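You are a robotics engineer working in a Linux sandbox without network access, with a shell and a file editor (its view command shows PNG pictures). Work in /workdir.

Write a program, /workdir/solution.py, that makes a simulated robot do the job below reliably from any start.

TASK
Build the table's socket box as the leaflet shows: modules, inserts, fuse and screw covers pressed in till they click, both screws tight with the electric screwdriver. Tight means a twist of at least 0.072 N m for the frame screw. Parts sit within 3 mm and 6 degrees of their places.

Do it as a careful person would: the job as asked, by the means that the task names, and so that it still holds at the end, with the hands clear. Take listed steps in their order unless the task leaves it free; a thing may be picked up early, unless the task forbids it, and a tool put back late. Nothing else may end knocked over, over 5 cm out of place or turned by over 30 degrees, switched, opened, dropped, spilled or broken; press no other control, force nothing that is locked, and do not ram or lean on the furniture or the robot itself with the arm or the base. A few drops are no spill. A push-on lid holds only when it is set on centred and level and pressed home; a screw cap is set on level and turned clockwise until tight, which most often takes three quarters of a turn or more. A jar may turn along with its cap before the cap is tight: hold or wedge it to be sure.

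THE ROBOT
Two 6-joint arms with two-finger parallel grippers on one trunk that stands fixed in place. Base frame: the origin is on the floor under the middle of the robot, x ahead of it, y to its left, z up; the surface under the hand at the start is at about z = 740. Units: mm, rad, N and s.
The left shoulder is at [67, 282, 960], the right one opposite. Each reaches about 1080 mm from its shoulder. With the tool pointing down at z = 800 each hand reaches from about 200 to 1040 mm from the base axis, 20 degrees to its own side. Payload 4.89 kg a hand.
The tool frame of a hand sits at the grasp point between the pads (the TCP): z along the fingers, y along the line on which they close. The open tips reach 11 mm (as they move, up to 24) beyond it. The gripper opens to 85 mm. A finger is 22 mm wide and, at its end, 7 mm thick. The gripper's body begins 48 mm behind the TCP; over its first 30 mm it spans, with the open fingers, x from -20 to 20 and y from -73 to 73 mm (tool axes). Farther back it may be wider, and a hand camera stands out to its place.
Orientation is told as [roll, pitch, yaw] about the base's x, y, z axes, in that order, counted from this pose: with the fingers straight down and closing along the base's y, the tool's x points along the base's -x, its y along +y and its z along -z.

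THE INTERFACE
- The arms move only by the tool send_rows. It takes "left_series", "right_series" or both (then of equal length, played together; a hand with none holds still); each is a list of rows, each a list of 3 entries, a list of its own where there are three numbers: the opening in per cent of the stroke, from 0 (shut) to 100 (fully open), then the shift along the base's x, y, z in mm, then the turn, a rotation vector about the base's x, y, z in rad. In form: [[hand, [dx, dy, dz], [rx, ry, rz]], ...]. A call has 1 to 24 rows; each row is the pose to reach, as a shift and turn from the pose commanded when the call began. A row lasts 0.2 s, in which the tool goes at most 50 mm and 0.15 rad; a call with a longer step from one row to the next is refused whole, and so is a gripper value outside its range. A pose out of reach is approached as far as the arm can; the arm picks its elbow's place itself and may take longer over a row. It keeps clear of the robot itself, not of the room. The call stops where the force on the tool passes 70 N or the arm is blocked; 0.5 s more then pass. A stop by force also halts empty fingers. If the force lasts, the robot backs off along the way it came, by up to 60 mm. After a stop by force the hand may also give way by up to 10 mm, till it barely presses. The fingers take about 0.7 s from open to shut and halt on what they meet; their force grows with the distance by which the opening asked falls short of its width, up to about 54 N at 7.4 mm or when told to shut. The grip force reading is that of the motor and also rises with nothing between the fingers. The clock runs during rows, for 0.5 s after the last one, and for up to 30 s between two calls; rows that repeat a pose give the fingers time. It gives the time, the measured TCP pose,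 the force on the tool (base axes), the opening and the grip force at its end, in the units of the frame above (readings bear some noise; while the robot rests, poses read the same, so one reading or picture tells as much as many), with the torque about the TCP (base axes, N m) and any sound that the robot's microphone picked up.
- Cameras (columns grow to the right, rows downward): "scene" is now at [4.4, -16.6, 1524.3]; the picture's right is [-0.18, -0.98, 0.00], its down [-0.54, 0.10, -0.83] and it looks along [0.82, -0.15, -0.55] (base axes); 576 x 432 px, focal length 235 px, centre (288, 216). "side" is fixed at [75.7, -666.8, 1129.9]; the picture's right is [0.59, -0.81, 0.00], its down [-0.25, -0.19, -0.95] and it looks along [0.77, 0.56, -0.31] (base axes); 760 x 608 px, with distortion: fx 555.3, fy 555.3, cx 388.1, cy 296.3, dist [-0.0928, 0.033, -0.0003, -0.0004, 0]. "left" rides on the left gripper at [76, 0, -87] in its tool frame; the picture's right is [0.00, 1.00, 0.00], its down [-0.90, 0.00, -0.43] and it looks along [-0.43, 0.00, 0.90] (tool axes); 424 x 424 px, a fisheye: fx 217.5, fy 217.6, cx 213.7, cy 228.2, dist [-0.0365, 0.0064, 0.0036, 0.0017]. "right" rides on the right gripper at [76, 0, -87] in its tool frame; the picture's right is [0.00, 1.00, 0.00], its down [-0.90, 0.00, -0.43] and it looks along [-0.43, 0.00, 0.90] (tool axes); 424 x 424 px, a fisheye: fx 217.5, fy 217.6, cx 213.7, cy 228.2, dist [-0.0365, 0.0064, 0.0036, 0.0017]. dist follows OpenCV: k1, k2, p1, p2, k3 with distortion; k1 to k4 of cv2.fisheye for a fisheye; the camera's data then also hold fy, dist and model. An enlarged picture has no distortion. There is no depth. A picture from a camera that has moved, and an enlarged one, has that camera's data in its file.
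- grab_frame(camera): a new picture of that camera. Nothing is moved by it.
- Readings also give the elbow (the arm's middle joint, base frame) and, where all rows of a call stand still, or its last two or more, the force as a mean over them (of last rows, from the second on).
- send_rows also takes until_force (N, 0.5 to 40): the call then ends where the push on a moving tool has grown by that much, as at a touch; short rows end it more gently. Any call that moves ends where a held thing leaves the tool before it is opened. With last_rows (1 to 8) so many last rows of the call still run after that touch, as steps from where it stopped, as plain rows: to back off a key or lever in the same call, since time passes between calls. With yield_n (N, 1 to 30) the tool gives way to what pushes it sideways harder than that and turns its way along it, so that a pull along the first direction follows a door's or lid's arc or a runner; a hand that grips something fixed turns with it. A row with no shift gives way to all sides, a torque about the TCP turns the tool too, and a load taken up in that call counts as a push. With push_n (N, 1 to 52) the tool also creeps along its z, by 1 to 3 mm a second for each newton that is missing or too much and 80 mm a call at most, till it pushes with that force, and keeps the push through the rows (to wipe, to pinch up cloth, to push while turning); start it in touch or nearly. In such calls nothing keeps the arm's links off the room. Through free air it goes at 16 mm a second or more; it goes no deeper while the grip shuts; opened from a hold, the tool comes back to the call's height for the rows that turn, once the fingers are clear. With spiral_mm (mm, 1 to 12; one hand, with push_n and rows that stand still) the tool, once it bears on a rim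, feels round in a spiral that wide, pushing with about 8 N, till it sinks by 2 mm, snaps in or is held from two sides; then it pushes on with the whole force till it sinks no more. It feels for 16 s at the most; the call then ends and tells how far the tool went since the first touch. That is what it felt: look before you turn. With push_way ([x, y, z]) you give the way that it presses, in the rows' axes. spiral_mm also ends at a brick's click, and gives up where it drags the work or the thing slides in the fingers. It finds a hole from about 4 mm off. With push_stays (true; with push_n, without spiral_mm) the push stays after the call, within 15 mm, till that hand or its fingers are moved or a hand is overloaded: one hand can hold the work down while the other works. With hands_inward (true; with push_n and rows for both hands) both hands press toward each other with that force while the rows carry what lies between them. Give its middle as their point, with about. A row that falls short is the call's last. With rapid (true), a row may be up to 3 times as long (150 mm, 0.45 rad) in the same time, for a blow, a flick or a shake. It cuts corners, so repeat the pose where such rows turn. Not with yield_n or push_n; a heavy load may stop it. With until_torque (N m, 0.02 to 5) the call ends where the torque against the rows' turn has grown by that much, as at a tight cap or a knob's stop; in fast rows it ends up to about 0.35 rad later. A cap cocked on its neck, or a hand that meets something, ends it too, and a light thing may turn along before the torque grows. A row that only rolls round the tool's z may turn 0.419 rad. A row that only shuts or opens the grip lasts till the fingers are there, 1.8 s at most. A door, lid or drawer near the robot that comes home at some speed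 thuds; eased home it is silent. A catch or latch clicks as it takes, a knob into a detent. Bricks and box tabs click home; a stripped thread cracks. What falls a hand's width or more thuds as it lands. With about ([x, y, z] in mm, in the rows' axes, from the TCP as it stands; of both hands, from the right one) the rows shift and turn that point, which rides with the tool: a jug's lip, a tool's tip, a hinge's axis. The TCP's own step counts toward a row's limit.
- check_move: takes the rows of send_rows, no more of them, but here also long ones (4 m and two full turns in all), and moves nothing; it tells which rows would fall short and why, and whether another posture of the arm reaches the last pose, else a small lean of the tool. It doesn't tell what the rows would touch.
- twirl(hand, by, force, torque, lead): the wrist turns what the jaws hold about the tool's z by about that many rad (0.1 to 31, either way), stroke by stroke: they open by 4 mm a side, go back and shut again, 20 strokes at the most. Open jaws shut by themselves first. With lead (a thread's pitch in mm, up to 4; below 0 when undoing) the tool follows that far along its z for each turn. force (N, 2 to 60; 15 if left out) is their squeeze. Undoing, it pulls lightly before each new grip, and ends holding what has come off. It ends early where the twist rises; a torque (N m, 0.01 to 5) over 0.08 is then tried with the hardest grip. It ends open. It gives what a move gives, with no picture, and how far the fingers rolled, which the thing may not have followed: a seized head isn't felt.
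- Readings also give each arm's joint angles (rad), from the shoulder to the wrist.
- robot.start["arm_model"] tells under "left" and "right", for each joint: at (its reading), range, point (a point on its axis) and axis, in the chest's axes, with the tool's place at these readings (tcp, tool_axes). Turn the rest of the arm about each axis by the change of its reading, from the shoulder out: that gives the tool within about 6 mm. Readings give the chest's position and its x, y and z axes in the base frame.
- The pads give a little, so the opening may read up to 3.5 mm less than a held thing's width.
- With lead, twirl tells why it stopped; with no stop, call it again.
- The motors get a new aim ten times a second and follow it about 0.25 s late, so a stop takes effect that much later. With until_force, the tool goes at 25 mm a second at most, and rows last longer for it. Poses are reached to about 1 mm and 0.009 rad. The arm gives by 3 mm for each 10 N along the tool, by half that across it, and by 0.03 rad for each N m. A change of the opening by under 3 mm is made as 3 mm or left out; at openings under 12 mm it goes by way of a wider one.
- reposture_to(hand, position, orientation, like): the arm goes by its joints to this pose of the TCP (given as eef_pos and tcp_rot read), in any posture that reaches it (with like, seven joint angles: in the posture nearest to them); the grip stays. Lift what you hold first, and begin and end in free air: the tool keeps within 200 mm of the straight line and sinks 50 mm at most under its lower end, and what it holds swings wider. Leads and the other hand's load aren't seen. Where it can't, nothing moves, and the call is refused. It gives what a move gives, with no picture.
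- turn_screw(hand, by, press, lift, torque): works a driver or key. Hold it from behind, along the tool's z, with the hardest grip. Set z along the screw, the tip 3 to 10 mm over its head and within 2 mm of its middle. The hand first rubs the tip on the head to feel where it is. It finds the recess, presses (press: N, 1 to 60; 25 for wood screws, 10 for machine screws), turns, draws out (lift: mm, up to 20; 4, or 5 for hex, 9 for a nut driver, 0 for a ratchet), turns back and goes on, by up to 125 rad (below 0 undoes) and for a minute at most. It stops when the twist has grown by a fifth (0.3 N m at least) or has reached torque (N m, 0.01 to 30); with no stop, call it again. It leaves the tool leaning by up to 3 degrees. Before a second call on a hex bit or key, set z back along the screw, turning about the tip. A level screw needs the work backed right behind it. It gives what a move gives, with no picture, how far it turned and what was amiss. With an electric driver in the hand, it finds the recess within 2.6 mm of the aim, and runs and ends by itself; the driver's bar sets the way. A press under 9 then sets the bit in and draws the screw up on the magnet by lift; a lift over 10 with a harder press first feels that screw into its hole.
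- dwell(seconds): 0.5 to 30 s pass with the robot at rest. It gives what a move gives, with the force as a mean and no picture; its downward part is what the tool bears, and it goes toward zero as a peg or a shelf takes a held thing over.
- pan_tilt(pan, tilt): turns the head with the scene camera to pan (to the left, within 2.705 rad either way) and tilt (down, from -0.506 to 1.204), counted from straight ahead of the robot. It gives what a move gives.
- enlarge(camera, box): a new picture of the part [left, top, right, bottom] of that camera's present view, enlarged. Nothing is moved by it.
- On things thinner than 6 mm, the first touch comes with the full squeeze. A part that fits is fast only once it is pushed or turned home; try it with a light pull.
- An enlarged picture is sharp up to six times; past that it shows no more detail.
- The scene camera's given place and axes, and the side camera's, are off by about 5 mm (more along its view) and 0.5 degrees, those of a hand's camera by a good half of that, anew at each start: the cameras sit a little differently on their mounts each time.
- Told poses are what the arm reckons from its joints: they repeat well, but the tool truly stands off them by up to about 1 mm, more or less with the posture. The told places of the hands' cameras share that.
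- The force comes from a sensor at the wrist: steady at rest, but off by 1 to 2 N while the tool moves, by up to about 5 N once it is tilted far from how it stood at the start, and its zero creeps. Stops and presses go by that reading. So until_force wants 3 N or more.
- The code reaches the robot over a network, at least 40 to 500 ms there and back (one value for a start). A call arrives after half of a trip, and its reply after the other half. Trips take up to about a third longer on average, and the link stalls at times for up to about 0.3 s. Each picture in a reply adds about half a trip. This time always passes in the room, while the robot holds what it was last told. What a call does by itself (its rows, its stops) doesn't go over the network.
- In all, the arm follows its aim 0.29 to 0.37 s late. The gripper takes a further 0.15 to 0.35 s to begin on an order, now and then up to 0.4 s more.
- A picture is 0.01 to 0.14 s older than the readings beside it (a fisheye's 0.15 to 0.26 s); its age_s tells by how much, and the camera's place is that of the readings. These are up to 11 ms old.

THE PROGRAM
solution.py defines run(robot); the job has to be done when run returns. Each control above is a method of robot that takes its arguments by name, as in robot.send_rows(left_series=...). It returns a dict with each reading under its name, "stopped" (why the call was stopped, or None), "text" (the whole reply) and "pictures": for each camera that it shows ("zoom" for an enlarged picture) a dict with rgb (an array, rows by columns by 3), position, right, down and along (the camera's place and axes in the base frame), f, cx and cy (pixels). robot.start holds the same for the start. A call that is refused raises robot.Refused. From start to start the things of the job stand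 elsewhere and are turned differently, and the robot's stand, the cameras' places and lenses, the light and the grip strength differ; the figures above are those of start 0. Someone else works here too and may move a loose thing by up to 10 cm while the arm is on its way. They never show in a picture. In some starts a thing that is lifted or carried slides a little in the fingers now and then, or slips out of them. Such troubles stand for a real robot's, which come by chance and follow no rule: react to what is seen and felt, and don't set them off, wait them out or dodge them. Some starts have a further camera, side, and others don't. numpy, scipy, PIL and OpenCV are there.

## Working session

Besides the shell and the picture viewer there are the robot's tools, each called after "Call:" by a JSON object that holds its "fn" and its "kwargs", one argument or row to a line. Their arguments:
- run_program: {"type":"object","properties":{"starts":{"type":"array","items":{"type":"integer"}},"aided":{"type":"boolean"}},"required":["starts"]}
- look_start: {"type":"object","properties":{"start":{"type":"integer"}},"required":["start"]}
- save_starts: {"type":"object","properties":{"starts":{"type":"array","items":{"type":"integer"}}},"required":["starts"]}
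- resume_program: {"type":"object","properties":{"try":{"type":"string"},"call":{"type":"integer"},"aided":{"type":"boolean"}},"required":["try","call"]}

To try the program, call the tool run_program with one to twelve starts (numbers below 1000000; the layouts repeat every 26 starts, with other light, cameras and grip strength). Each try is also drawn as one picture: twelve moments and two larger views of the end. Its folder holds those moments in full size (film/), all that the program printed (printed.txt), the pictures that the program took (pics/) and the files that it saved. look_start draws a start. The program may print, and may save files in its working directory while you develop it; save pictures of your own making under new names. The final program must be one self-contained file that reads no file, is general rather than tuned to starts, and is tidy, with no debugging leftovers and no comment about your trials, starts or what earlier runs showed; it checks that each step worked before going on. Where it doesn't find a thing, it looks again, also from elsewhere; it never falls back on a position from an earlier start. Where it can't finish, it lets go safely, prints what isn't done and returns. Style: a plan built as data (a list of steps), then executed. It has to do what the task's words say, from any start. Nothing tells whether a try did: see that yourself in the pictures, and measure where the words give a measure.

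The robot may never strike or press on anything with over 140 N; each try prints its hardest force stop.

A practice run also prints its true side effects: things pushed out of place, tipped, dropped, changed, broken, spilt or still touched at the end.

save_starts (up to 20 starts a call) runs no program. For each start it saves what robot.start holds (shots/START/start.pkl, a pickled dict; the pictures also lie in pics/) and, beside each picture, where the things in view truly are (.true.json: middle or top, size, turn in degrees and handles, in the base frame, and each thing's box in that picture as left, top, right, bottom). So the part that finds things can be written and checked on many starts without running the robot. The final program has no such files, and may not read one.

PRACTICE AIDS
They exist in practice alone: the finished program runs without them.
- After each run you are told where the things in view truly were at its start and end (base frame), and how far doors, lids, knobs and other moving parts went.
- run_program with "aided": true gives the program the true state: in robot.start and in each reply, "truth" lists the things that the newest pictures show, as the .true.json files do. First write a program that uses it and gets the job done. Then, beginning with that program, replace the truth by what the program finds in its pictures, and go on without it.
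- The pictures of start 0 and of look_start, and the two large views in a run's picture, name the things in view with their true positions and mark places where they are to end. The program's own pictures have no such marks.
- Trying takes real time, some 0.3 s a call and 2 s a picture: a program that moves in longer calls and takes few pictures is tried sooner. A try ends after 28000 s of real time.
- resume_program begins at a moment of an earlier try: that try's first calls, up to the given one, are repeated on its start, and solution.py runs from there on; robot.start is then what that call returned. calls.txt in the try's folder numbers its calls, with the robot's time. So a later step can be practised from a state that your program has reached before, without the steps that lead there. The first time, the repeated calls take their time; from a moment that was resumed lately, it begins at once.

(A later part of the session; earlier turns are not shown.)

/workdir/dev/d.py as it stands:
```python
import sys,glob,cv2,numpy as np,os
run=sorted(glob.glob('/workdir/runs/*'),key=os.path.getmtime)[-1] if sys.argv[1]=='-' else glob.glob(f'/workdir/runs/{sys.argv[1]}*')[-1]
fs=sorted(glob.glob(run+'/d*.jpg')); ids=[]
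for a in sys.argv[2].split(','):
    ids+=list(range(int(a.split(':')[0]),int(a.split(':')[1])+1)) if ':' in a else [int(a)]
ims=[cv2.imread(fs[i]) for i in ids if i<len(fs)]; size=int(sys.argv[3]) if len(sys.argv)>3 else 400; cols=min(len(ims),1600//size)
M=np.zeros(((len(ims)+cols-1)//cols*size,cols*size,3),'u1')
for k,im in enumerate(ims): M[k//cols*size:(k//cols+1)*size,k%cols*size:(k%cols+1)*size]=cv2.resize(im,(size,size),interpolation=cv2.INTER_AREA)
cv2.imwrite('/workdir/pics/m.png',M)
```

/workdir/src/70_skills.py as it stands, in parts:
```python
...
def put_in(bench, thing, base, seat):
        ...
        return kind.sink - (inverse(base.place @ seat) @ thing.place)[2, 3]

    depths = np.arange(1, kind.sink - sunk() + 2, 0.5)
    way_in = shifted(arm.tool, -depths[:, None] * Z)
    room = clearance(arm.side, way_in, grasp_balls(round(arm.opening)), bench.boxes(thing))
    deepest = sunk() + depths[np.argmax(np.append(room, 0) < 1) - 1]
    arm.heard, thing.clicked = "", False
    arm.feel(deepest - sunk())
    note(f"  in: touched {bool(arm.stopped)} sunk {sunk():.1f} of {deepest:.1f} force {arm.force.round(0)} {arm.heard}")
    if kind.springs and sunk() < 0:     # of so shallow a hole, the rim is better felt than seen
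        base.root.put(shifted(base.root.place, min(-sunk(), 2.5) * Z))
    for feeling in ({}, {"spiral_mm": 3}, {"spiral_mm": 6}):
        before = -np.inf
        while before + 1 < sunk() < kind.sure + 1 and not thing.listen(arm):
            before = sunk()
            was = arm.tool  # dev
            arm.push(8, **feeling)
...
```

View /workdir/pics/m.png

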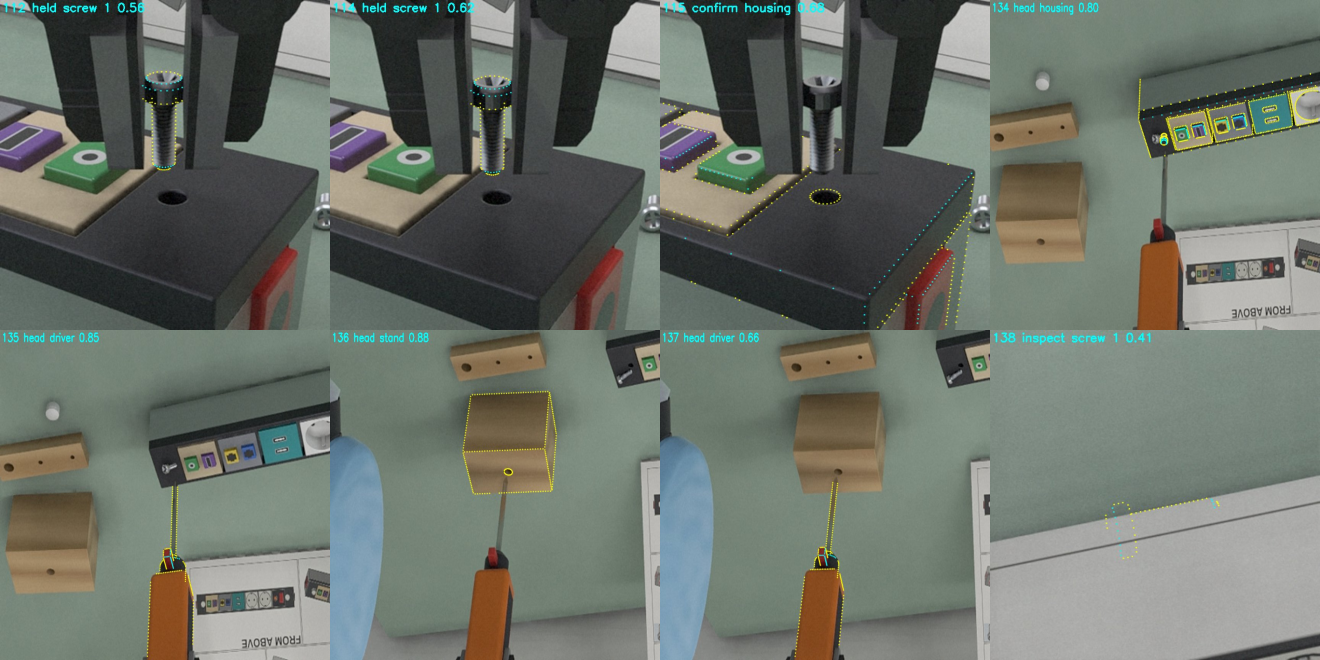

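```bash
cd /workdir; awk '/ck [0-9]+ 15 /{f=1} f' runs/086_start132/trace.txt | cut -c1-170 | sed -n 36,62p; grep -h -A0 "in: touched" runs/08[06]_start*/trace.txt | wc -l; for f in runs/086_start*/trace.txt runs/080_start*/trace.txt; do awk '/ck [0-9]+ 1[56] /{f=1} /ck [0-9]+ 17 /{f=0} f' $f | grep -E "^screw.*>|in: touched|  push" | grep -v via | awk '{printf "%s | ", substr($0,1,48)} END{print ""}' | sed 's/force[^|]*//g; s/  in: touched//g'; done; cat src/60*
```

```text
  line up [-0.03 -1.61 -0.93] 0.006
      r n2 d[-0.5 -1.  -1.1] at [ 801.7 -223.9  828.9] err [0.16 0.24 0.09] [2. 5. 1.] F[-2. -2.  1.] w8.7   
  #114 held 0.62 [ 0. -0.  0.] -1.1 
  #115 confirm housing 0.68 [-0.2 -0.3 -0.9]
  base 0.61 [-0.1  0.   0.1]
  line up [-0.1  -0.57  0.17] 0.017
      r n2 d[ 0.3 -0.1  0.5] at [ 801.5 -224.6  828.9] err [-0.36 -0.42 -0.46] [0. 1. 0.] F[-1. -1.  1.] w8.7   
      r n8 d[  0.    0.  -10.5] at [ 801.5 -224.6  818.4] err [-0.3  -0.35 -0.38] [-1. -0. -1.] F[-1. -1.  2.] w8.7 {'until_force': 4.0}  
  in: touched False sunk 5.0 of 5.0 force [-1. -1.  2.] 
      r n1 d[0. 0. 0.] at [ 801.5 -224.6  818.4] err [-0.25 -0.29 -0.32] [-1. -0. -1.] F[-1. -2.  2.] w16.3   
      r n4 d[ 0.   0.  24.3] at [ 801.6 -224.5  842.4] err [-0.11 -0.14 -0.58] [-1. -0. -1.] F[-2. -1.  1.] w16.3   
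ck 660 16 put in the screw 2
      r n7 d[108.9  47.8 -11.6] at [ 910.6 -176.6  831.3] err [ 0.01 -0.05  0.05] [2. 3. 3.] F[-1.  0.  0.] w16.3   
      r n2 d[ 11.7   5.1 -10.5] at [ 922.3 -171.3  820.5] err [ 0.01  0.11 -0.27] [-1.  4. -0.] F[-1.  0. -0.] w16.3 {'until_force': 9}  
  #116 inspect screw 2 0.55 lead 1.6 [ 1.8  0.  -0. ] 
      r n5 d[-11.  -51.4   9.3] at [ 911.4 -223.3  830. ] err [ 0.13 -0.51  0.  ] [ 1. -2. -2.] F[-0.  1.  1.] w16.3   
      r n2 d[ -0.9  -3.8 -19.6] at [ 911.1 -226.7  810.6] err [0.67 0.   0.18] [ 1. -2.  1.] F[-0.  0.  1.] w16.3 {'until_force': 9}  
      r n14 d[-6.5  4.3 19.6] at [ 904.5 -222.2  830.1] err [0.47 0.25 0.1 ] [-2.  4. -3.] F[-2. -0.  0.] w16.3   
      r n2 d[ -0.3   0.1 -19.6] at [ 904.1 -222.   810.7] err [0.29 0.31 0.28] [-2.  1.  3.] F[-2. -0.  0.] w16.3 {'until_force': 9}  
      r n14 d[ 4.2  6.4 19.5] at [ 907.9 -215.9  829.6] err [-0.17  0.   -0.4 ] [-3. -1. -6.] F[-2. -0. -2.] w16.3   
      r n2 d[  0.2   0.2 -19.5] at [ 908.  -216.   810.8] err [-0.21 -0.31  0.38] [ 1. -5.  1.] F[-2. -0. -1.] w16.3 {'until_force': 9}  
      r n12 d[ -8.6 -11.2  19.5] at [ 899.6 -226.6  830. ] err [0.03 0.38 0.  ] [ 1. -3. -2.] F[-1.  1. -1.] w16.3   
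      r n2 d[ -0.3  -0.5 -20.4] at [ 898.7 -227.2  809.7] err [-0.54  0.22  0.11] [ 0.  0. -0.] F[-1.  0. -0.] w16.3 {'until_force': 9}  
  #117 round screw 2 0.58 lead 2.5 [ 1.9  0.5 -0.5] 
screw 2: r w9 -6>-6 c4.0 via [734.   8.] z0
      r n20 d[ 4.7  3.4 20.4] at [ 903.9 -224.1  830.2] err [ 0.03 -0.16  0.2 ] [ 0. -4.  4.] F[-1. -0.  0.] w16.3   
      r n7 d[ 1.7  1.2 -1.3] at [ 905.9 -222.5  829.1] err [0.37 0.23 0.33] [ 0. -0.  0.] F[-1.  0. -0.] w16.3   
1025
screw 1: l w9 51>-30 c2.0 |  False sunk 4.9 of 5.4 | screw 2: r w9 51>-30 c2.0 |  False sunk 6.5 of 6.3 | 
screw 1: r w9 51>-30 c2.1 |  False sunk 6.0 of 5.2 | screw 2: l w9 51>-30 c2.1 |  False sunk 6.3 of 6.5 | 
screw 1: r w9 51>-30 c2.1 | screw 1: r w9 51>-30 c2.0 |  False sunk 6.4 of 6.2 | screw 2: r w9 51>-30 c2.1 |  False sunk 5.8 of 5.4 | 
screw 1: r w9 51>-30 c2.0 |  False sunk 6.1 of 5.6 | screw 2: l w9 51>-30 c2.1 |  False sunk 7.0 of 6.9 | 
screw 1: r w9 51>-30 c2.1 |  False sunk 6.8 of 6.6 | screw 2: l w9 51>-30 c2.1 |  False sunk 4.9 of 4.7 | 
screw 1: r w9 51>-30 c2.1 |  False sunk 6.0 of 6.4 | screw 2: l w9 51>-30 c2.0 |  False sunk 5.5 of 6.2 | 
screw 1: r w9 51>-30 c2.1 |  True sunk 1.2 of 6.4 |   push 0: sunk 1.2 moved [-0.1  0.  -0.1]   |   push 3: sunk 7.9 moved [ 0.6  0.1 -6.5]  it sa | screw 2: l w9 51>-30 c2.1 |  False sunk 6.5 of 6.6 | 
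screw 1: r w9 51>-30 c2.2 |  False sunk 4.7 of 4.6 | screw 2: r w9 51>-30 c2.1 |  False sunk 5.1 of 5.3 | 
screw 1: r w9 51>-30 c2.0 |  False sunk 5.8 of 6.2 | screw 2: r w9 51>-30 c2.0 |  False sunk 6.0 of 6.5 | 
screw 1: r w9 51>-30 c2.1 |  False sunk 6.4 of 6.3 | screw 2: l w9 51>-30 c2.0 |  False sunk 4.8 of 5.0 | 
screw 1: r w9 51>-30 c2.0 |  False sunk 5.0 of 5.0 | screw 2: l w9 51>-30 c2.0 |  False sunk 6.2 of 6.4 | 
screw 1: r w9 51>-30 c2.0 |  False sunk 6.3 of 6.6 | screw 2: l w9 51>-30 c2.0 |  False sunk 5.2 of 5.7 | 
screw 1: r w9 51>-30 c2.0 | screw 1: r w9 51>-30 c2.0 |  False sunk 5.9 of 6.1 | screw 2: l w9 51>-30 c2.1 |  False sunk 6.6 of 6.3 | 
screw 1: r w9 51>-30 c2.1 |  False sunk 6.5 of 6.4 | screw 2: l w9 51>-30 c2.0 |  False sunk 4.9 of 4.6 | 
screw 1: r w9 51>-30 c2.0 |  False sunk 6.7 of 6.0 | screw 2: l w9 51>-30 c2.0 |  False sunk 4.8 of 5.3 | 
screw 1: r w9 51>-30 c2.2 |  False sunk 4.7 of 4.6 | screw 2: r w9 51>-30 c2.1 |  False sunk 5.5 of 5.4 | 
screw 1: r w9 51>-30 c2.0 |  False sunk 4.8 of 5.2 | screw 2: r w9 51>-30 c2.1 |  False sunk 5.9 of 6.1 | 
screw 1: r w9 51>-30 c2.1 |  False sunk 6.1 of 6.0 | screw 2: l w9 51>-30 c2.1 |  False sunk 6.7 of 6.9 | 
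screw 1: r w9 51>-30 c2.0 |  False sunk 7.1 of 7.1 | screw 2: r w9 51>-30 c2.1 |  False sunk 6.1 of 6.5 | 
screw 1: r w9 51>-30 c2.0 |  False sunk 5.2 of 5.5 | screw 2: l w9 51>-30 c2.0 |  False sunk 5.7 of 5.5 | 
screw 1: r w9 51>-30 c2.1 |  False sunk 6.1 of 5.2 | screw 2: l w9 51>-30 c2.0 |  False sunk 6.6 of 6.4 | 
screw 1: r w9 51>-30 c2.0 |  False sunk 5.8 of 5.3 | screw 2: l w9 51>-30 c2.0 |  False sunk 6.1 of 5.5 | 
screw 1: r w9 51>-30 c2.1 |  False sunk 5.8 of 6.1 | screw 2: l w9 51>-30 c2.1 |  False sunk 6.3 of 5.5 | 
screw 1: r w9 51>-30 c2.0 |  False sunk 6.1 of 6.3 | screw 2: l w9 51>-30 c2.0 |  False sunk 4.6 of 4.6 | 


# ----------------------------------------------------------------------------
# Choosing grasps. A part that can't be taken straight to its place is set down
# on the way, turned over or within the other arm's reach, and is taken anew
# ----------------------------------------------------------------------------

SPARE = 8.0         # how much wider than a part the fingers open to take it or to let it go
FALL = 6.0          # how high over the table a part may be let go, where the fingers can't bring it lower
REGRASP_COST, FITTING_CARE = 1.2, 2.0


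@dataclass
class Grasps:
    """Many grasps of one part: the tool's poses in the part's frame, the widths, and how poor each is."""
    tools: np.ndarray
    widths: np.ndarray
    costs: np.ndarray

    def __getitem__(self, which):
        return Grasps(self.tools[which], self.widths[which], self.costs[which])


@lru_cache(None)
def grasp_balls(width):
    return np.vstack([hand_balls(width + SPARE), hand_balls(width)[:28]])


def clear_of(shape, rows):
    """Those grasps, each a row of tool pose, width and cost, in which the open hand stays clear of the shape."""
    grasps = Grasps(*map(np.array, zip(*rows)))
    room = [(shape.boxes.distance(apply(tool, balls[:, :3])) - balls[:, 3]).min()
            for tool, balls in zip(grasps.tools, (hand_balls(width + SPARE) for width in grasps.widths))]
    return grasps[np.array(room) > 1.5]


@lru_cache(None)
def grasps_of(kind):
    """All grasps of a part. A long one that is held near an end is best held with the camera over that end."""
    rows = []
    for hold in kind.holds:
        face = np.array(list(itertools.product(*(np.arange(a, b + 0.5) for a, b in zip(hold.low, hold.high)))))
        middle, square = face.mean(0), np.cross(hold.closing, X if hold.closing[1] else Y)
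        for sign, angle in itertools.product((1, -1), np.radians(np.arange(0, 360, 15))):
            axes = tool_axes(sign * hold.closing, turn(angle * hold.closing) @ square)
            across, _, along = ((face - middle) @ axes).T
            tips = along.min() + np.arange(3, 36, 0.5)
            for aside in (0, -3.5, 3.5, -7, 7):
                beyond = np.hypot(np.maximum(np.abs(across - aside) - 7, 0), np.maximum(along - tips[:, None] + 4, 0))
                shares = (beyond < 3.6).sum(1) / hold.area
                for share in (share for share in (0.65, 0.82, 1.0) if share <= shares.max()):
                    reach = tips[np.argmax(shares >= share)] - tip_length(hold.width)
                    rows.append((pose(middle + axes @ (aside, 0, reach), axes), hold.width,
                                 hold.cost + 2 * (1 - share) ** 2 + 0.01 * abs(aside) + (axes[0, 0] * middle[0] < -20)))
    return clear_of(kind.shape, rows)


def pinches_of(thing):
    """Rough grasps of a part as it lies: from any side, the fingers shut on whatever sticks out at its middle.

    A long part is pinched anywhere along one of its bars.
    """
    shape, rows = thing.kind.shape, []
    bars = [(point_of(box, x * X), Boxes(box, half)) for box, half in zip(shape.boxes.poses, shape.boxes.halves)
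            for x in range(-100, 101, 25) if half[0] > 100]
    ways = thing.place[:3, :3].T @ laid_along(thing, [UPRIGHT], [0])[0] @ leanings()
    for (centre, bulk), axes in itertools.product(bars or [(shape.middle, shape.boxes)], ways):
        across = (bulk.corners() - centre) @ axes[:, 1]
        width, middle = 2 * math.ceil(np.ptp(across) / 2), (across.min() + across.max()) / 2
        rows += [(pose(centre + axes @ (aside, middle, depth - tip_length(width)), axes), width,
                  0.02 * (width + abs(centre[0])) + 0.05 * abs(aside) + 1.5 / depth)
                 for aside in (0, -4, 4, -8, 8) for depth in (2, 5, 9) if width <= STROKE - SPARE]
    return clear_of(shape, rows)


def pose_costs(side, tools, balls, boxes, care=1.0):
    """How awkward each tool pose is: leaning, far off, near other things; infinite if it won't do."""
    costs, lean = np.full(tools.shape[:-2], np.inf), np.arccos(-tools[..., 2, 2].clip(-1, 1))
    fair = (lean < 1.1) & (np.abs(tools[..., 2, 1]) < 0.2)
    fair[fair] = Posture(side, shifted(tools[fair], 35 * Z)).ok
    room = clearance(side, tools[fair], balls, boxes.grown(1.0))
    posture = Posture(side, shifted(tools[fair], 35 * Z))
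    limits = (np.maximum(posture.stretch - MAX_STRETCH + 10, 0) / 5
              + np.maximum(np.abs(posture.roll) - MAX_ROLL + 0.15, 0) * 12)
    glance = np.maximum(0.75 - tools[fair][:, 2, :3] @ (0.6, 0, -0.8), 0)
    costs[fair] = np.where(room > 0.4, care * (0.5 * lean[fair] ** 2 + 2 * glance ** 2) + 0.6 / (room.clip(0, 15) + 1)
                           + 0.3 * (np.maximum(posture.stretch - 770, 0) / 38) ** 2 + limits
                           + 0.02 * np.abs(posture.roll) + 2 * np.abs(tools[fair][:, 2, 1]), np.inf)
    return costs


def grasp_costs(side, places, grasps, boxes, care=1.0):
    """The cost of each grasp (last index) on a part at each of the places."""
    costs = np.empty(places.shape[:-2] + grasps.widths.shape)
    for width in np.unique(grasps.widths):
        which = grasps.widths == width
        tools = places[..., None, :, :] @ grasps.tools[which]
        costs[..., which] = pose_costs(side, tools, grasp_balls(width), boxes, care)
    return costs


@dataclass
class Move:
    """One arm takes a part from the source to the target, which is its goal or a stop on the way."""
    side: str
    grasp: Grasps
    source: np.ndarray
    target: np.ndarray
    arrives: bool
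    cost: float
    rough: bool = False     # whether the part may turn in the fingers as they shut


def laid_along(thing, rests, yaws):
    """The axes of the thing in these ways of lying, turned by these angles from its heading."""
    way = thing.place[:3, int(abs(thing.place[2, 0]) > 0.7)]
    return [turn((math.atan2(way[1], way[0]) + yaw) * Z) @ rest for rest in rests for yaw in yaws]


def free_places(top, kind, ways, boxes):
    """Where a thing can lie on the table with these axes, and how much room it has there."""
    ground = top.floor_plan()
    room = np.minimum(boxes.distance(ground), top.inland(ground))
    spots = ground[55:240:8, 160:600:8].reshape(-1, 3)
    places = np.array([pose(spots + (kind.height(axes) - 5) * Z, axes) for axes in ways])
    corners = kind.shape.boxes.corners().reshape(-1, 3)
    bulk = Boxes.between(corners.min(0), corners.max(0)).points(24)
    under = (apply(places, bulk)[..., :2] - top.ORIGIN) / top.CELL
    return places, look_up(room[None], 0, under[..., ::-1]).min(-1)


def better_rests(thing):
    """The ways in which the thing may be set down, so that it is no farther from upright than now."""
    rests = thing.kind.rests[:3]
    return [rest for rest in rests if rest is rests[0] or rest[2, 2] > max(thing.place[2, 2] - 0.8, -0.5)]


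def stretch_for(thing, places):
    """How far an arm has to stretch for the farthest part of the thing, at each of these places."""
    points = np.abs(apply(places, thing.kind.shape.boxes.points(40))[..., :2])
    return np.linalg.norm(points - np.abs(ARM_BASE[:2]), axis=-1).max(-1, initial=0)


def remoteness(thing, places):
    """The cost of leaving the thing at each of these places: the farther out, the fewer grasps get at it."""
    return np.maximum(stretch_for(thing, places) - 850, 0) / 60


def exposure(bench, places):
    """The cost of handling a part at each of these places: near the table's edge, it may fall off."""
    return 0.5 * (1 - bench.top.inland(places[..., :3, 3]) / BOUNCE).clip(0, 1)


def stops_on_the_way(bench, thing, *other_rests):
    """Poses in which the part may be set down: the roomiest in each square of the table."""
    ways = laid_along(thing, [*better_rests(thing), *other_rests], np.arange(12) * math.tau / 12)
    places, room = free_places(bench.top, thing.kind, ways, bench.boxes(thing))
    squares = (places[0, :, :2, 3] // (90, 110)) @ (100, 1)
    stops = []
    for square, (turned, free) in itertools.product(set(squares), zip(places, room)):
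        free = np.where(squares == square, free, 0)
        stops += [turned[free.argmax()]] if free.max() > 12 else []
    return np.reshape(stops, (-1, 4, 4))


def nearest_stop(bench, arm, rank=0):
    """Where the arm can set down what it holds with the least effort; with a rank, the next best places."""
    thing = arm.held
    stops = (stops_on_the_way(bench, thing)[:, None] @ thing.kind.alike()).reshape(-1, 4, 4)
    tools = stops @ inverse(thing.seat)
    costs = (pose_costs(arm.side, shifted(tools, 3 * Z), grasp_balls(round(arm.opening)), bench.boxes(thing))
             + np.linalg.norm(tools[:, :3, 3] - arm.tool[:3, 3], axis=1) / 1000 + remoteness(thing, stops)
             + exposure(bench, stops))
    for _ in range(rank if costs.size else 0):
        costs += 2 * (np.linalg.norm((stops - stops[costs.argmin()])[:, :2, 3], axis=1) < 90)
    if not np.isfinite(costs.min(initial=np.inf)):
        raise Trouble(f"there is no place to set the {thing.name} down")
    return stops[costs.argmin()]


def best_of_each(costs, grasps):
    """The best grasp from each of the best directions."""
    order = [k for k in np.argsort(costs) if np.isfinite(costs[k])]
    _, first = np.unique(grasps.tools[order, :3, :3].round(2).reshape(-1, 9) + 0.0, axis=0, return_index=True)
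    return np.array(order, int)[np.sort(first)[:14]]


def repeats(thing, tools):
    """The cost of going for the thing once more in a way that has been tried."""
    return sum(0.6 * (np.abs(tools - tool)[..., :3, :].max(-2) < (0.2, 0.2, 0.2, 40)).all(-1) for tool in thing.tried)


def plan_move(bench, thing, goal, fall=0.0, halt=False):
    """The first of the moves that bring the thing to its goal, or None.

    At a stop on the way, the thing may be let go `fall` mm over the table. With `halt`, it must make a stop.
    """
    kind, boxes, grasps = thing.kind, bench.boxes(thing), grasps_of(thing.kind)
    sources, goals = thing.place @ thing.alike(), goal @ thing.alike()
    taking = np.array([grasp_costs(side, sources, grasps, boxes) + grasps.costs for side in SIDES])
    taking += repeats(thing, sources[:, None] @ grasps.tools)
    giving = np.array([grasp_costs(side, goals, grasps, boxes, FITTING_CARE) + grasps.costs for side in SIDES])
    direct = giving.min(1)
    onward = direct.copy()      # for each arm and grasp, the cost from having the part in hand to the end
    if halt or (taking.min(1) + direct).min() > REGRASP_COST + 0.5:
        stops, lifts = stops_on_the_way(bench, thing), sorted({0, fall})
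        bare = np.array([[pose([700, -400, TABLE + kind.height(rest) + lift], turn(yaw * Z) @ rest)
                          for yaw in (0, 1.6, 3.1, 4.7)] for rest in better_rests(thing) for lift in lifts])
        lying = grasp_costs("right", bare, grasps, Boxes()).min(1) + grasps.costs
        stages = [taking.min((0, 1)), *lying, direct.min(0)]
        few = np.unique(np.concatenate([best_of_each(a + b, grasps) for a, b in itertools.combinations(stages, 2)]))
        costs = np.array([[grasp_costs(side, shifted(stops, lift * Z), grasps[few], boxes.grown(2)) + grasps.costs[few]
                           for side in SIDES] for lift in lifts])
        stops, resuming, halting = shifted(stops, fall * Z), costs[0], costs[-1]
        detour = sum(np.linalg.norm(stops[:, :3, 3] - end[:3, 3], axis=1) for end in (thing.place, goal)) / 3000
        detour += exposure(bench, stops)
        for _ in range(3 if halting.size else 0):
            from_stop = (resuming + onward[:, None, few]).min((0, 2)) + detour + REGRASP_COST
            by_stop = halting + from_stop[:, None]
            onward[:, few] = np.minimum(direct[:, few], by_stop.min(1))
        if halt and halting.size:
            onward[:], onward[:, few] = np.inf, by_stop.min(1)
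    total = taking.min(1) + onward
    if not np.isfinite(total.min()):
        return None
    arm, k = np.unravel_index(total.argmin(), total.shape)
    arrives = onward[arm, k] == direct[arm, k]
    target = goals[giving[arm, :, k].argmin()] if arrives else stops[by_stop[arm, :, few.searchsorted(k)].argmin()]
    return Move(list(SIDES)[arm], grasps[k], sources[taking[arm, :, k].argmin()], target, arrives, total.min())


def plan_tow(bench, thing):
    """A move that takes a small or a lodged thing out into the open in a rough pinch, or None."""
    if not thing.lodged and (thing.kind.shape.size > 100 or thing.base):
        return None
    pinches, boxes, moves = pinches_of(thing), bench.boxes(thing), []
    stops = shifted(stops_on_the_way(bench, thing, thing.place[:3, :3]), FALL * Z)
    leaving = (remoteness(thing, stops) + 2 - boxes.distance(stops[:, :3, 3]) / 35
               - 0.4 * stops[:, 2, :3] @ thing.kind.rests[0][2]
               + np.linalg.norm(stops[:, :3, 3] - thing.place[:3, 3], axis=1) / 1000)
    for side in SIDES:
        taking = grasp_costs(side, thing.place, pinches, boxes) + pinches.costs
        taking += repeats(thing, thing.place @ pinches.tools)
        few = best_of_each(taking, pinches)
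        costs = taking[few] + grasp_costs(side, stops, pinches[few], boxes.grown(5)) + leaving[:, None]
        if np.isfinite(costs.min(initial=np.inf)):
            stop, k = np.unravel_index(costs.argmin(), costs.shape)
            moves.append(Move(side, pinches[few[k]], thing.place, stops[stop], False, costs.min(), rough=True))
    return min(moves, key=lambda move: move.cost, default=None)
```

```bash
cd /workdir; sed -n '/^class TopView/,$p' src/40*; cat dev/offl.py; grep -n "^def \|^class \|    def " src/40*
```

```text
class TopView:
    """The table as seen from above, put together from several pictures."""
    CELL = 2.0
    ORIGIN, CELLS = np.array([480.0, -760.0]), (380, 760)

    def __init__(self, pictures, known):
        self.pictures, self.known = pictures, known
        self.clear = [self._clear(picture) for picture in pictures]
        self.bare = self.colour("table", TABLE) > 0.5
        _, patches = cv2.connectedComponents(cv2.morphologyEx(np.uint8(self.bare), cv2.MORPH_OPEN, np.ones((11, 11))))
        largest = np.bincount(patches.ravel(), patches.ravel() > 0).argmax()
        self.on_table = cv2.fillConvexPoly(np.zeros(self.CELLS, np.uint8),
                                           cv2.convexHull(cv2.findNonZero(np.uint8(patches == largest))), 1)

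    @classmethod
    def floor_plan(cls):
        """For each cell, its point just over the table."""
        cells = np.stack(np.meshgrid(*map(np.arange, cls.CELLS), indexing="ij"), -1)
        return np.dstack([cls.ORIGIN + cls.CELL * cells, np.full(cls.CELLS, TABLE + 5)])

    def inland(self, points):
        """How far these points lie from the table's edge."""
        depth = cv2.distanceTransform(np.pad(self.on_table[1:-1, 1:-1], 1), cv2.DIST_L2, 3) * self.CELL
        return look_up(depth[None], 0, ((points[..., :2] - self.ORIGIN) / self.CELL)[..., ::-1])

    def _clear(self, picture):
        """The pixels that show neither the hand nor a thing that is known already."""
        clear = np.ones(picture.rgb.shape[:2], np.float32)
        for corners in (self.known.grown(2) + hand_boxes(picture.opening).moved(picture.tool)).corners():
            if ((corners - picture.eye) @ picture.place[:3, 2]).min() > 5:
                cv2.fillConvexPoly(clear, cv2.convexHull(np.int32(picture.project(corners))), 0)
        return clear

    def colour(self, name, level):
        """For each cell, how well it has this colour in the pictures that show it."""
        to_base = np.array([[0, self.CELL, self.ORIGIN[0]], [self.CELL, 0, self.ORIGIN[1]], [0, 0, level]])
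        total = np.zeros(self.CELLS + (2,), np.float32)
        for picture, clear in zip(self.pictures, self.clear):
            lens = np.array([[picture.f, 0, picture.centre[0]], [0, picture.f, picture.centre[1]], Z])
            warp = lens @ picture.place[:3, :3].T @ (to_base - np.outer(picture.eye, Z))
            layers = cv2.GaussianBlur(np.dstack([colour_map(picture, name) * clear, clear]), (0, 0),
                                      0.4 * self.CELL * picture.f / (picture.eye[2] - level))
            ahead = warp[2, 0] * np.arange(self.CELLS[1]) + warp[2, 1] * np.arange(self.CELLS[0])[:, None]
            total += (ahead + warp[2, 2] > 0)[..., None] * cv2.warpPerspective(
                layers, warp, self.CELLS[::-1], flags=cv2.INTER_LINEAR | cv2.WARP_INVERSE_MAP)
        return total[..., 0] / np.maximum(total[..., 1], 0.5)

    def candidates(self, kind, shape, ground):
        """The poses at which the table shows a patch of the shape's main colour and its form, and how well."""
        rest = kind.rests[0]
        points, normals, height = shape.spots[:, :3], shape.spots[:, 3:], kind.height(rest)
        shown = (normals @ rest[2] > 0.3) & ~shape.boxes.grown(-0.2).hide(points + 0.4 * normals, 1e5 * rest[2])
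        name = Counter(shape.colours[shown]).most_common(1)[0][0]
        spots = points[shown & (shape.colours == name)] @ rest.T
        colour = self.colour(name, ground + height + spots[:, 2].mean())
        size, moat = np.linalg.norm(spots[:, :2], axis=1).max(), 2 + 2 * shape.spacing + 0.3 * height
        half = math.ceil((size + moat + 8) / self.CELL)
        best, headings = np.zeros(self.CELLS, np.float32), np.zeros(self.CELLS)
        for angle in np.arange(0, math.tau, min(8 / size, 0.5)):
            inner = np.zeros((2 * half + 1,) * 2, np.float32)
            np.add.at(inner, tuple(np.int32(np.rint((spots @ turn(angle * Z).T)[:, :2] / self.CELL) + half).T), 1)
            away = cv2.distanceTransform(np.uint8(inner == 0), cv2.DIST_L2, 3) * self.CELL
            outer = (away > moat) & (away < moat + 8)
            match = cv2.filter2D(colour, -1, inner / inner.sum() - 0.7 * outer / outer.sum(),
                                 borderType=cv2.BORDER_CONSTANT)
            headings[match > best] = angle
            best = np.maximum(best, match)
        if height < 6:      # what is so low has bare table all round it
            ring = cv2.circle(np.zeros((17, 17), np.float32), (8, 8), 8, 1)
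            best *= cv2.filter2D(np.float32(self.bare), -1, ring / ring.sum())
        best *= cv2.erode(self.on_table, np.ones((5, 25)), borderValue=0) | (size > 100)
        for _ in range(3):
            cell = np.unravel_index(best.argmax(), best.shape)
            if best[cell] < 0.15:
                return
            spot = [*(self.ORIGIN + self.CELL * np.array(cell)), ground + height]
            yield pose(spot, turn(headings[cell] * Z) @ rest), best[cell]
            cv2.circle(best, (int(cell[1]), int(cell[0])), int(min(size, 30) / self.CELL + 4), 0, -1)

    def find(self, kind, shape, rests, ground=TABLE):
        """The best match for this shape in the pictures: its pose and its score."""
        best, most = (None, 0.0), 0.0
        for found, match in self.candidates(kind, shape, ground):
            for guess in kind.laid(found, rests, ground) if match > most else ():
                place, score = locate_in(self.pictures, self.known, shape, guess, kind.swing(guess))
                apart = shape.size > 100 or self.known.distance(point_of(place, shape.middle)) > 2
                if score * match > most and score > kind.seen and apart:
                    best, most = (place, score), score * match
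        return best

    def find_askew(self, kind, near):
        """The best match near this pose for a long, thin thing that leans or lies on another: its pose and support."""
        def places(guesses):
            x, y, lift, yaw, pitch, roll = guesses[..., None]
            axes = turn(yaw * Z) @ kind.rested(near)[:3, :3] @ turn(pitch * Y) @ turn(roll * X)
            lowest = (axes[:, 2] @ shape.boxes.corners().reshape(-1, 3).T).min(1, keepdims=True)
            return pose((near[0, 3] + x) * X + (near[1, 3] + y) * Y + (TABLE - lowest + lift.clip(0)) * Z, axes)

        def misfits(guesses):
            points, total, count = apply(places(guesses), inner), 0, 0.2
            for picture, likeness in maps:
                pixels = picture.project(points)
                shown = picture.inside(pixels)
                total, count = total + shown * look_up(likeness[None], 0, pixels), count + shown
            return -(total / count).mean(1)

        shape, maps, fits = kind.shape, [], []
        inner = shape.boxes.grown(-2.2).points(14)[::3]
        for picture, clear in zip(self.pictures, self.clear):
            colour = np.float32(colour_map(picture, shape.colours[-1]))
            close = np.exp(-cv2.distanceTransform(np.uint8(colour * clear < 0.5), cv2.DIST_L2, 3) / 10)
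            if picture.inside(picture.project(near[:3, 3]), -250):
                maps.append((picture, np.where(clear, (close + colour) / 2, np.maximum(0.3, 0.8 * colour))))
        sights = [(View(picture, self.known), shape) for picture, _ in maps]
        for roll in (0, 0, 0.5, -0.5, 0.85, -0.85, 1.1, -1.1):
            bounds = [(-110, 110), (-130, 130), (-50, 60), (-0.7, 0.7), (-0.2, 0.2), (roll - 0.2, roll + 0.2)]
            best = differential_evolution(misfits, bounds, popsize=40, maxiter=120, tol=0.001, polish=False,
                                          vectorized=True, updating="deferred", seed=len(fits)).x
            fits.append(fit(sights, places(best[:, None])[0], firmness(Z, 10, 0.1, 10, 0.2), (10, 8, 6, 4, 3, 2, 2)))
        return max(fits, key=lambda found: found[1])


def calibrate(arm):
    """Finds where the hand's camera truly sits, by the open fingers in its picture."""
    picture = arm.photo(point_of(arm.tool, (0, 0, 0)), 62)
    mount = picture.place = inverse(picture.tool) @ picture.place
    view = View(picture)
    view.blockers = Boxes()
    sights = [(view, finger_shape())]
    fingers = search(sights, [pose()], grid([X, Y, Z], 10, 0.9), 0.9)
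    fingers, support = fit(sights, fingers, firmness(Z, 3, 0.004, 3, 0.004), expected=pose())
    if support > 0.8:
        arm.camera_fix = inverse(arm.mount) @ inverse(fingers) @ mount
    return support > 0.8
exec(open('/workdir/dev/lib.py').read())
def state(run,n):
    st=pickle.load(open(glob.glob(f'/workdir/runs/{run}/ck{n}.pkl')[-1],'rb'))
    b=Bench.__new__(Bench); b.things={k:Thing(k) for k in THINGS}; b.arms={}
    for s,d in st['arms'].items():
        a=b.arms[s]=Arm.__new__(Arm); a.__dict__.update(d); a.held=a.held and b.things[a.held]
    for k,(base,seat) in st['things'].items(): b[k].base,b[k].seat=base and (b.things.get(base) or b.arms[base]),seat
    for k,f in st.get('flags',{}).items(): b[k].__dict__.update(f)
    b.top=TopView.__new__(TopView); b.top.on_table=st['on_table']
    return b
def saved(run,n,arm,opening):
    d=json.load(open(f'/workdir/runs/{run}/pics/{n:03d}_zoom.json'))
    rgb=cv2.imread(f'/workdir/runs/{run}/pics/{n:03d}_zoom.png')[:,:,::-1].copy()
    tool=camera_place(d)@inverse(arm.mount)
    return Picture(rgb,arm.camera(tool),d['f'],np.array([d['cx'],d['cy']])-0.5,tool,opening,arm.table)
def rv(a,b): return np.degrees(turn_vector(a[:3,:3]@b[:3,:3].T))
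7:def sample(image, pixels):
37:def off_track(tints, track):
47:def table_colour(rgb, expected):
55:def colour_map(picture, name):
79:def hand_boxes(opening):
91:class View:
94:    def __init__(self, picture, others=Boxes()):
98:    def _shown(self, shape, place, local, normals):
107:    def outline(self, shape, place):
122:    def spots(self, shape, place):
129:    def tells(self, shape, place):
136:    def edge_offsets(self, pixels, across, reach):
157:def firmness(axis, slide, spin, lift, lean):
166:def fit(sights, guess, prior, reaches=(6, 4, 3, 2, 2), expected=None):
205:def edge_maps(picture, spread):
222:def look_up(maps, layers, pixels):
227:def search(sights, places, shifts, step):
251:def grid(axes, reach, step):
257:def colour_share(sights, place, only=None):
269:def locate(shape, guess, views, reach, swing, axis=Z, lift=1.0, lean=0.005):
296:def settle(shape, place, level, views):
306:def recognise(kind, shape, guesses, views, reach, before, trust=0.0):
312:    def apart(a, b):
335:def locate_held(shape, guess, views):
340:    def merit(found):
358:def locate_in(pictures, others, shape, guess, swing):
366:class TopView:
371:    def __init__(self, pictures, known):
381:    def floor_plan(cls):
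386:    def inland(self, points):
391:    def _clear(self, picture):
399:    def colour(self, name, level):
413:    def candidates(self, kind, shape, ground):
445:    def find(self, kind, shape, rests, ground=TABLE):
456:    def find_askew(self, kind, near):
458:        def places(guesses):
464:        def misfits(guesses):
488:def calibrate(arm):
```

```bash
cd /workdir; awk '/ck [0-9]+ 15 /{f=1} /ck [0-9]+ 18 /{f=0} f' runs/086_start125/trace.txt | grep -v '^      ' | grep -v '    draw' | cut -c1-130 | awk '/tighten nudge/{n++; if(n>6 && n%3) next} {print}' | head -90
```

```text
ck 797 15 put in the screw 1
  #139 inspect screw 1 0.54 lead 0.3 [-1.  -0.8  0. ] 
  #140 round screw 1 0.55 lead 2.1 [ 0.6 -1.4 -0.9] 
screw 1: r w9 51>-30 c2.0
  #144 confirm screw 1 0.62 [0.1 1.4 0.2]
  take: touched -0.0 floor 1.1 force [ 1. -2.  0.]
  take: width 8.7 force [ 1. -2.  0.] seat [ 0.1 -0.2 -0.4]
  #145 held 0.57 [-0.1 -0.4 -0.1] 0.0 
  #146 confirm housing 0.70 [-0.   0.9 -0.5]
  base 0.66 [-0.5  0.2 -0.1]
  line up [-4.53  2.23 -0.92] 0.027
  #147 held 0.63 [ 0. -0. -0.] 0.0 
  #148 confirm housing 0.68 [-0.4  0.1 -0.2]
  base 0.66 [-0.1  0.   0.1]
  line up [-0.52  0.91 -0.88] 0.006
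  in: touched False sunk 6.1 of 5.6 force [ 1. -1.  3.] 
ck 834 16 put in the screw 2
  #149 inspect screw 2 0.54 lead 2.8 [ 2.9  0.7 -0.2] 
  #150 round screw 2 0.63 lead 3.4 [ 2.6 -0.8 -0.4] 
screw 2: l w9 51>-30 c2.1
  #154 confirm screw 2 0.72 [-0.1 -1.1  0.3]
  take: touched 0.5 floor 1.1 force [ 2. -2. -0.]
  take: width 8.7 force [ 3. -1. -1.] seat [ 0.7 -0.   0.8]
  #155 held 0.73 [-0.1 -0.1  1.9] -0.0 
  #156 confirm housing 0.71 [ 0.3 -1.4 -0.2]
  base 0.60 [-0.1 -0.3  0. ]
  line up [-0.44 -0.66  0.87] 0.006
  in: touched False sunk 7.0 of 6.9 force [ 1. -1. -0.] 
ck 871 17 tighten the screw 1
driver: r w42 45>45 c3.6
  #157 confirm driver 0.94 [-0.5 -0.3 -0.2]
  take: touched None floor 184.8 force [ 2. -0.  6.]
  take: width 42.2 force [ 2. -0.  6.] seat [ 0.3 -0.5  0.8]
  bit height 0.9
  #158 head housing 0.72 [ 15.2 -11.8   0. ]
  #159 head driver 0.21 [-9.6 -1.3  0. ] [-0.  0. 10.]
  tighten nudge [0. 0.] at [-0.4  1.3] depth 1.6 height 2.3  [0.6 1.8 8.2]
  tighten nudge [ 2.5 -0.5] at [ 5.1 -0.9] depth 6.8 height -1.1  [2.4 3.2 8.1]
  tighten nudge [-2.5 -1. ] at [-4.2 -6.4] depth 8.1 height -1.1  [ 3.6 -0.3  3.6]
  tighten nudge [-3.  -0.5] at [-2.6 -0.1] depth 3.0 height 0.1  [4.7 1.3 6.6]
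  tighten nudge [-0.5 -2. ] at [-1.9 -2.5] depth 3.7 height 0.0  [2.7 2.5 8.7]
  tighten nudge [-4.   2.5] at [-4.9  1.6] depth 4.0 height -0.9  [1.3 2.2 8.5]
  tighten nudge [-5.   2.5] at [-5.6  1.2] depth 8.1 height -1.1  [ 3.3 -0.1  3. ]
  tighten nudge [-8.  -2.5] at [-7.5 -2.1] depth 7.9 height -0.9  [ 2.4 -0.3  3.9]
  bit height -0.2
  #160 head stand 0.71 [ 21.  -18.8   0.1]
  #161 head driver 0.56 [1.2 1.1 0. ] [-6.  1. 13.]
  hole [0. 0.] None
  in: touched True sunk 64.5 of 67.5 force [2. 0. 4.] 
driver: r w42 45>45 c4.2
  #162 confirm driver 0.92 [-0.3  1.6 -0.3]
  take: touched None floor 184.9 force [3. 0. 6.]
  take: width 42.2 force [2. 0. 6.] seat [ 0.   0.3 -0.1]
  bit height 2.0
  #163 head housing 0.71 [ 15.8 -11.2   0. ]
  #164 head driver 0.19 [-11.1  -4.2   0. ] [ -1.   0. -98.]
  tighten nudge [0. 0.] at [-0.1 -2.1] depth 7.9 height -0.9  [ 2.3 -1.5  3.8]
  tighten nudge [ 6. -2.] at [ 7.3 -2.5] depth 7.8 height -0.8  [ 3.2 -0.8  3.2]
  tighten nudge [-9.   0.5] at [-9.5  0.3] depth 7.9 height -0.9  [2.5 0.1 3.3]
  tighten nudge [9. 3.] at [10.   1.9] depth 7.7 height -0.7  [3.5 0.3 3.5]
  tighten nudge [-1.5 -8.5] at [-0.9 -8.9] depth 8.0 height -1.0  [3.3 0.6 4.1]
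  bit height -0.4
  #165 head stand 0.70 [ 20.2 -19.7   0.1]
  #166 head driver 0.53 [1.2 1.9 0. ] [-9.  2. 20.]
  hole [0. 0.] None
  in: touched True sunk 64.1 of 67.0 force [3. 1. 4.] 
driver: r w42 -45>-45 c4.4
  #167 confirm driver 0.87 [-0.  -0.5  0.2]
  take: touched None floor 184.1 force [2. 1. 5.]
  take: width 42.2 force [2. 1. 5.] seat [ 0.7  0.  -0.3]
  bit height 2.2
  #168 head housing 0.72 [ 15.6 -11.6   0. ]
  #169 head driver 0.73 [-1.  -3.3  0. ] [-9.  1. -5.]
  tighten nudge [4.5 0.5] at [4.6 0.9] depth 4.1 height -0.7  [1.9 0.  9.7]
```

```bash
cd /workdir; awk '/ck [0-9]+ 17 /{f=1} /ck [0-9]+ 19 /{f=0} f' runs/086_start125/trace.txt | grep -v '^      ' | grep -v '    draw' | cut -c1-130 | grep -E "tighten|ck|driver:" | head -50; grep -E "truly, at the start" -A0 runs/086_start125/printed.txt | head -1; python3 dev/d.py 086_start125 158,159,163,164,168,169 330; for f in runs/086_start*/trace.txt; do echo $f $(grep -E "^driver:" $f | cut -c8-) $(grep -c "tighten nudge" $f); done
```

```text
ck 871 17 tighten the screw 1
driver: r w42 45>45 c3.6
  tighten nudge [0. 0.] at [-0.4  1.3] depth 1.6 height 2.3  [0.6 1.8 8.2]
  tighten nudge [ 2.5 -0.5] at [ 5.1 -0.9] depth 6.8 height -1.1  [2.4 3.2 8.1]
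  tighten nudge [-2.5 -1. ] at [-4.2 -6.4] depth 8.1 height -1.1  [ 3.6 -0.3  3.6]
  tighten nudge [-3.  -0.5] at [-2.6 -0.1] depth 3.0 height 0.1  [4.7 1.3 6.6]
  tighten nudge [-0.5 -2. ] at [-1.9 -2.5] depth 3.7 height 0.0  [2.7 2.5 8.7]
  tighten nudge [-4.   2.5] at [-4.9  1.6] depth 4.0 height -0.9  [1.3 2.2 8.5]
  tighten nudge [0.5 3. ] at [1.1 2.1] depth 5.5 height -0.0  [ 3.1 -1.6  8.7]
  tighten nudge [-0.5 -3. ] at [-0.  -1.9] depth 4.5 height 1.6  [2.8 1.9 8.3]
  tighten nudge [-5.   2.5] at [-5.6  1.2] depth 8.1 height -1.1  [ 3.3 -0.1  3. ]
  tighten nudge [-1.5  4.5] at [-0.7  5.3] depth 4.3 height 3.1  [ 2.6 -0.2  8.9]
  tighten nudge [-0.5 -3. ] at [ 0.6 -5.1] depth 7.9 height -0.9  [ 2.6 -1.3  2.7]
  tighten nudge [-8.  -2.5] at [-7.5 -2.1] depth 7.9 height -0.9  [ 2.4 -0.3  3.9]
  tighten nudge [-1.5  4.5] at [-1.6  5. ] depth 3.9 height 2.9  [2.  0.3 9.3]
  tighten nudge [4.  2.5] at [4.  2.6] depth 4.0 height 3.0  [2.6 0.3 8.6]
driver: r w42 45>45 c4.2
  tighten nudge [0. 0.] at [-0.1 -2.1] depth 7.9 height -0.9  [ 2.3 -1.5  3.8]
  tighten nudge [4. 2.] at [4.2 3.5] depth 3.8 height 0.2  [1.1 1.5 9. ]
  tighten nudge [-4.  2.] at [-4.   0.6] depth 7.9 height -0.9  [2.2 0.6 3.8]
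  tighten nudge [ 6. -2.] at [ 7.3 -2.5] depth 7.8 height -0.8  [ 3.2 -0.8  3.2]
  tighten nudge [-1.5  5. ] at [-2.1  7.1] depth 7.9 height -0.9  [2.4 1.3 4.4]
  tighten nudge [-6. -4.] at [-5.8 -4.4] depth 8.2 height -1.2  [2.9 0.6 3.7]
  tighten nudge [-9.   0.5] at [-9.5  0.3] depth 7.9 height -0.9  [2.5 0.1 3.3]
  tighten nudge [1.5 1.5] at [3.  2.8] depth 5.3 height 0.1  [3.1 1.8 8.6]
  tighten nudge [ 3.5 -6.5] at [ 2.8 -5.4] depth 7.8 height -0.8  [2.9 0.3 3.9]
  tighten nudge [9. 3.] at [10.   1.9] depth 7.7 height -0.7  [3.5 0.3 3.5]
  tighten nudge [-7.5  5.5] at [-7.8  5.8] depth 7.9 height -0.9  [ 2.5 -0.2  3.1]
  tighten nudge [-3.5  1.5] at [-3.7  1.8] depth 8.1 height -1.1  [2.7 0.2 2.9]
  tighten nudge [-1.5 -8.5] at [-0.9 -8.9] depth 8.0 height -1.0  [3.3 0.6 4.1]
  tighten nudge [ 0.  -2.5] at [ 0.2 -3.4] depth 7.7 height -0.7  [ 2.6 -0.1  3.2]
driver: r w42 -45>-45 c4.4
  tighten nudge [0. 0.] at [-1.2 -0.8] depth 4.1 height -0.1  [ 5.1 -1.3  9. ]
  tighten nudge [4.5 0.5] at [4.6 0.9] depth 4.1 height -0.7  [1.9 0.  9.7]
  tighten nudge [-6.   1.5] at [-6.6  1.2] depth 7.0 height 0.3 heard: click [6.9 2.9 9. ]
ck 1276 18 tighten the screw 2
  tighten nudge [0. 0.] at [ 1.1 -0.9] depth -0.2 height 7.2  [ 3.7 -1.1  1.9]
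  tighten nudge [-2.5  0. ] at [-3.6  0.3] depth 2.8 height 0.8 heard: click [7.1 3.6 9.2]
runs/086_start122/trace.txt r w42 45>45 c1.6 2
runs/086_start123/trace.txt r w42 -30>-30 c2.0 2
runs/086_start124/trace.txt r w42 30>30 c1.6 2
runs/086_start125/trace.txt r w42 45>45 c3.6 r w42 45>45 c4.2 r w42 -45>-45 c4.4 33
runs/086_start126/trace.txt r w42 45>45 c2.3 6
runs/086_start127/trace.txt r w42 45>45 c1.6 5
runs/086_start128/trace.txt r w42 -45>-45 c4.4 4
runs/086_start129/trace.txt r w42 -30>-30 c1.8 2
runs/086_start130/trace.txt r w42 -30>-30 c1.9 2
runs/086_start131/trace.txt r w42 -45>-45 c4.4 6
runs/086_start132/trace.txt r w42 -15>-15 c0.5 12
runs/086_start133/trace.txt r w42 -45>-45 c4.8 4
```

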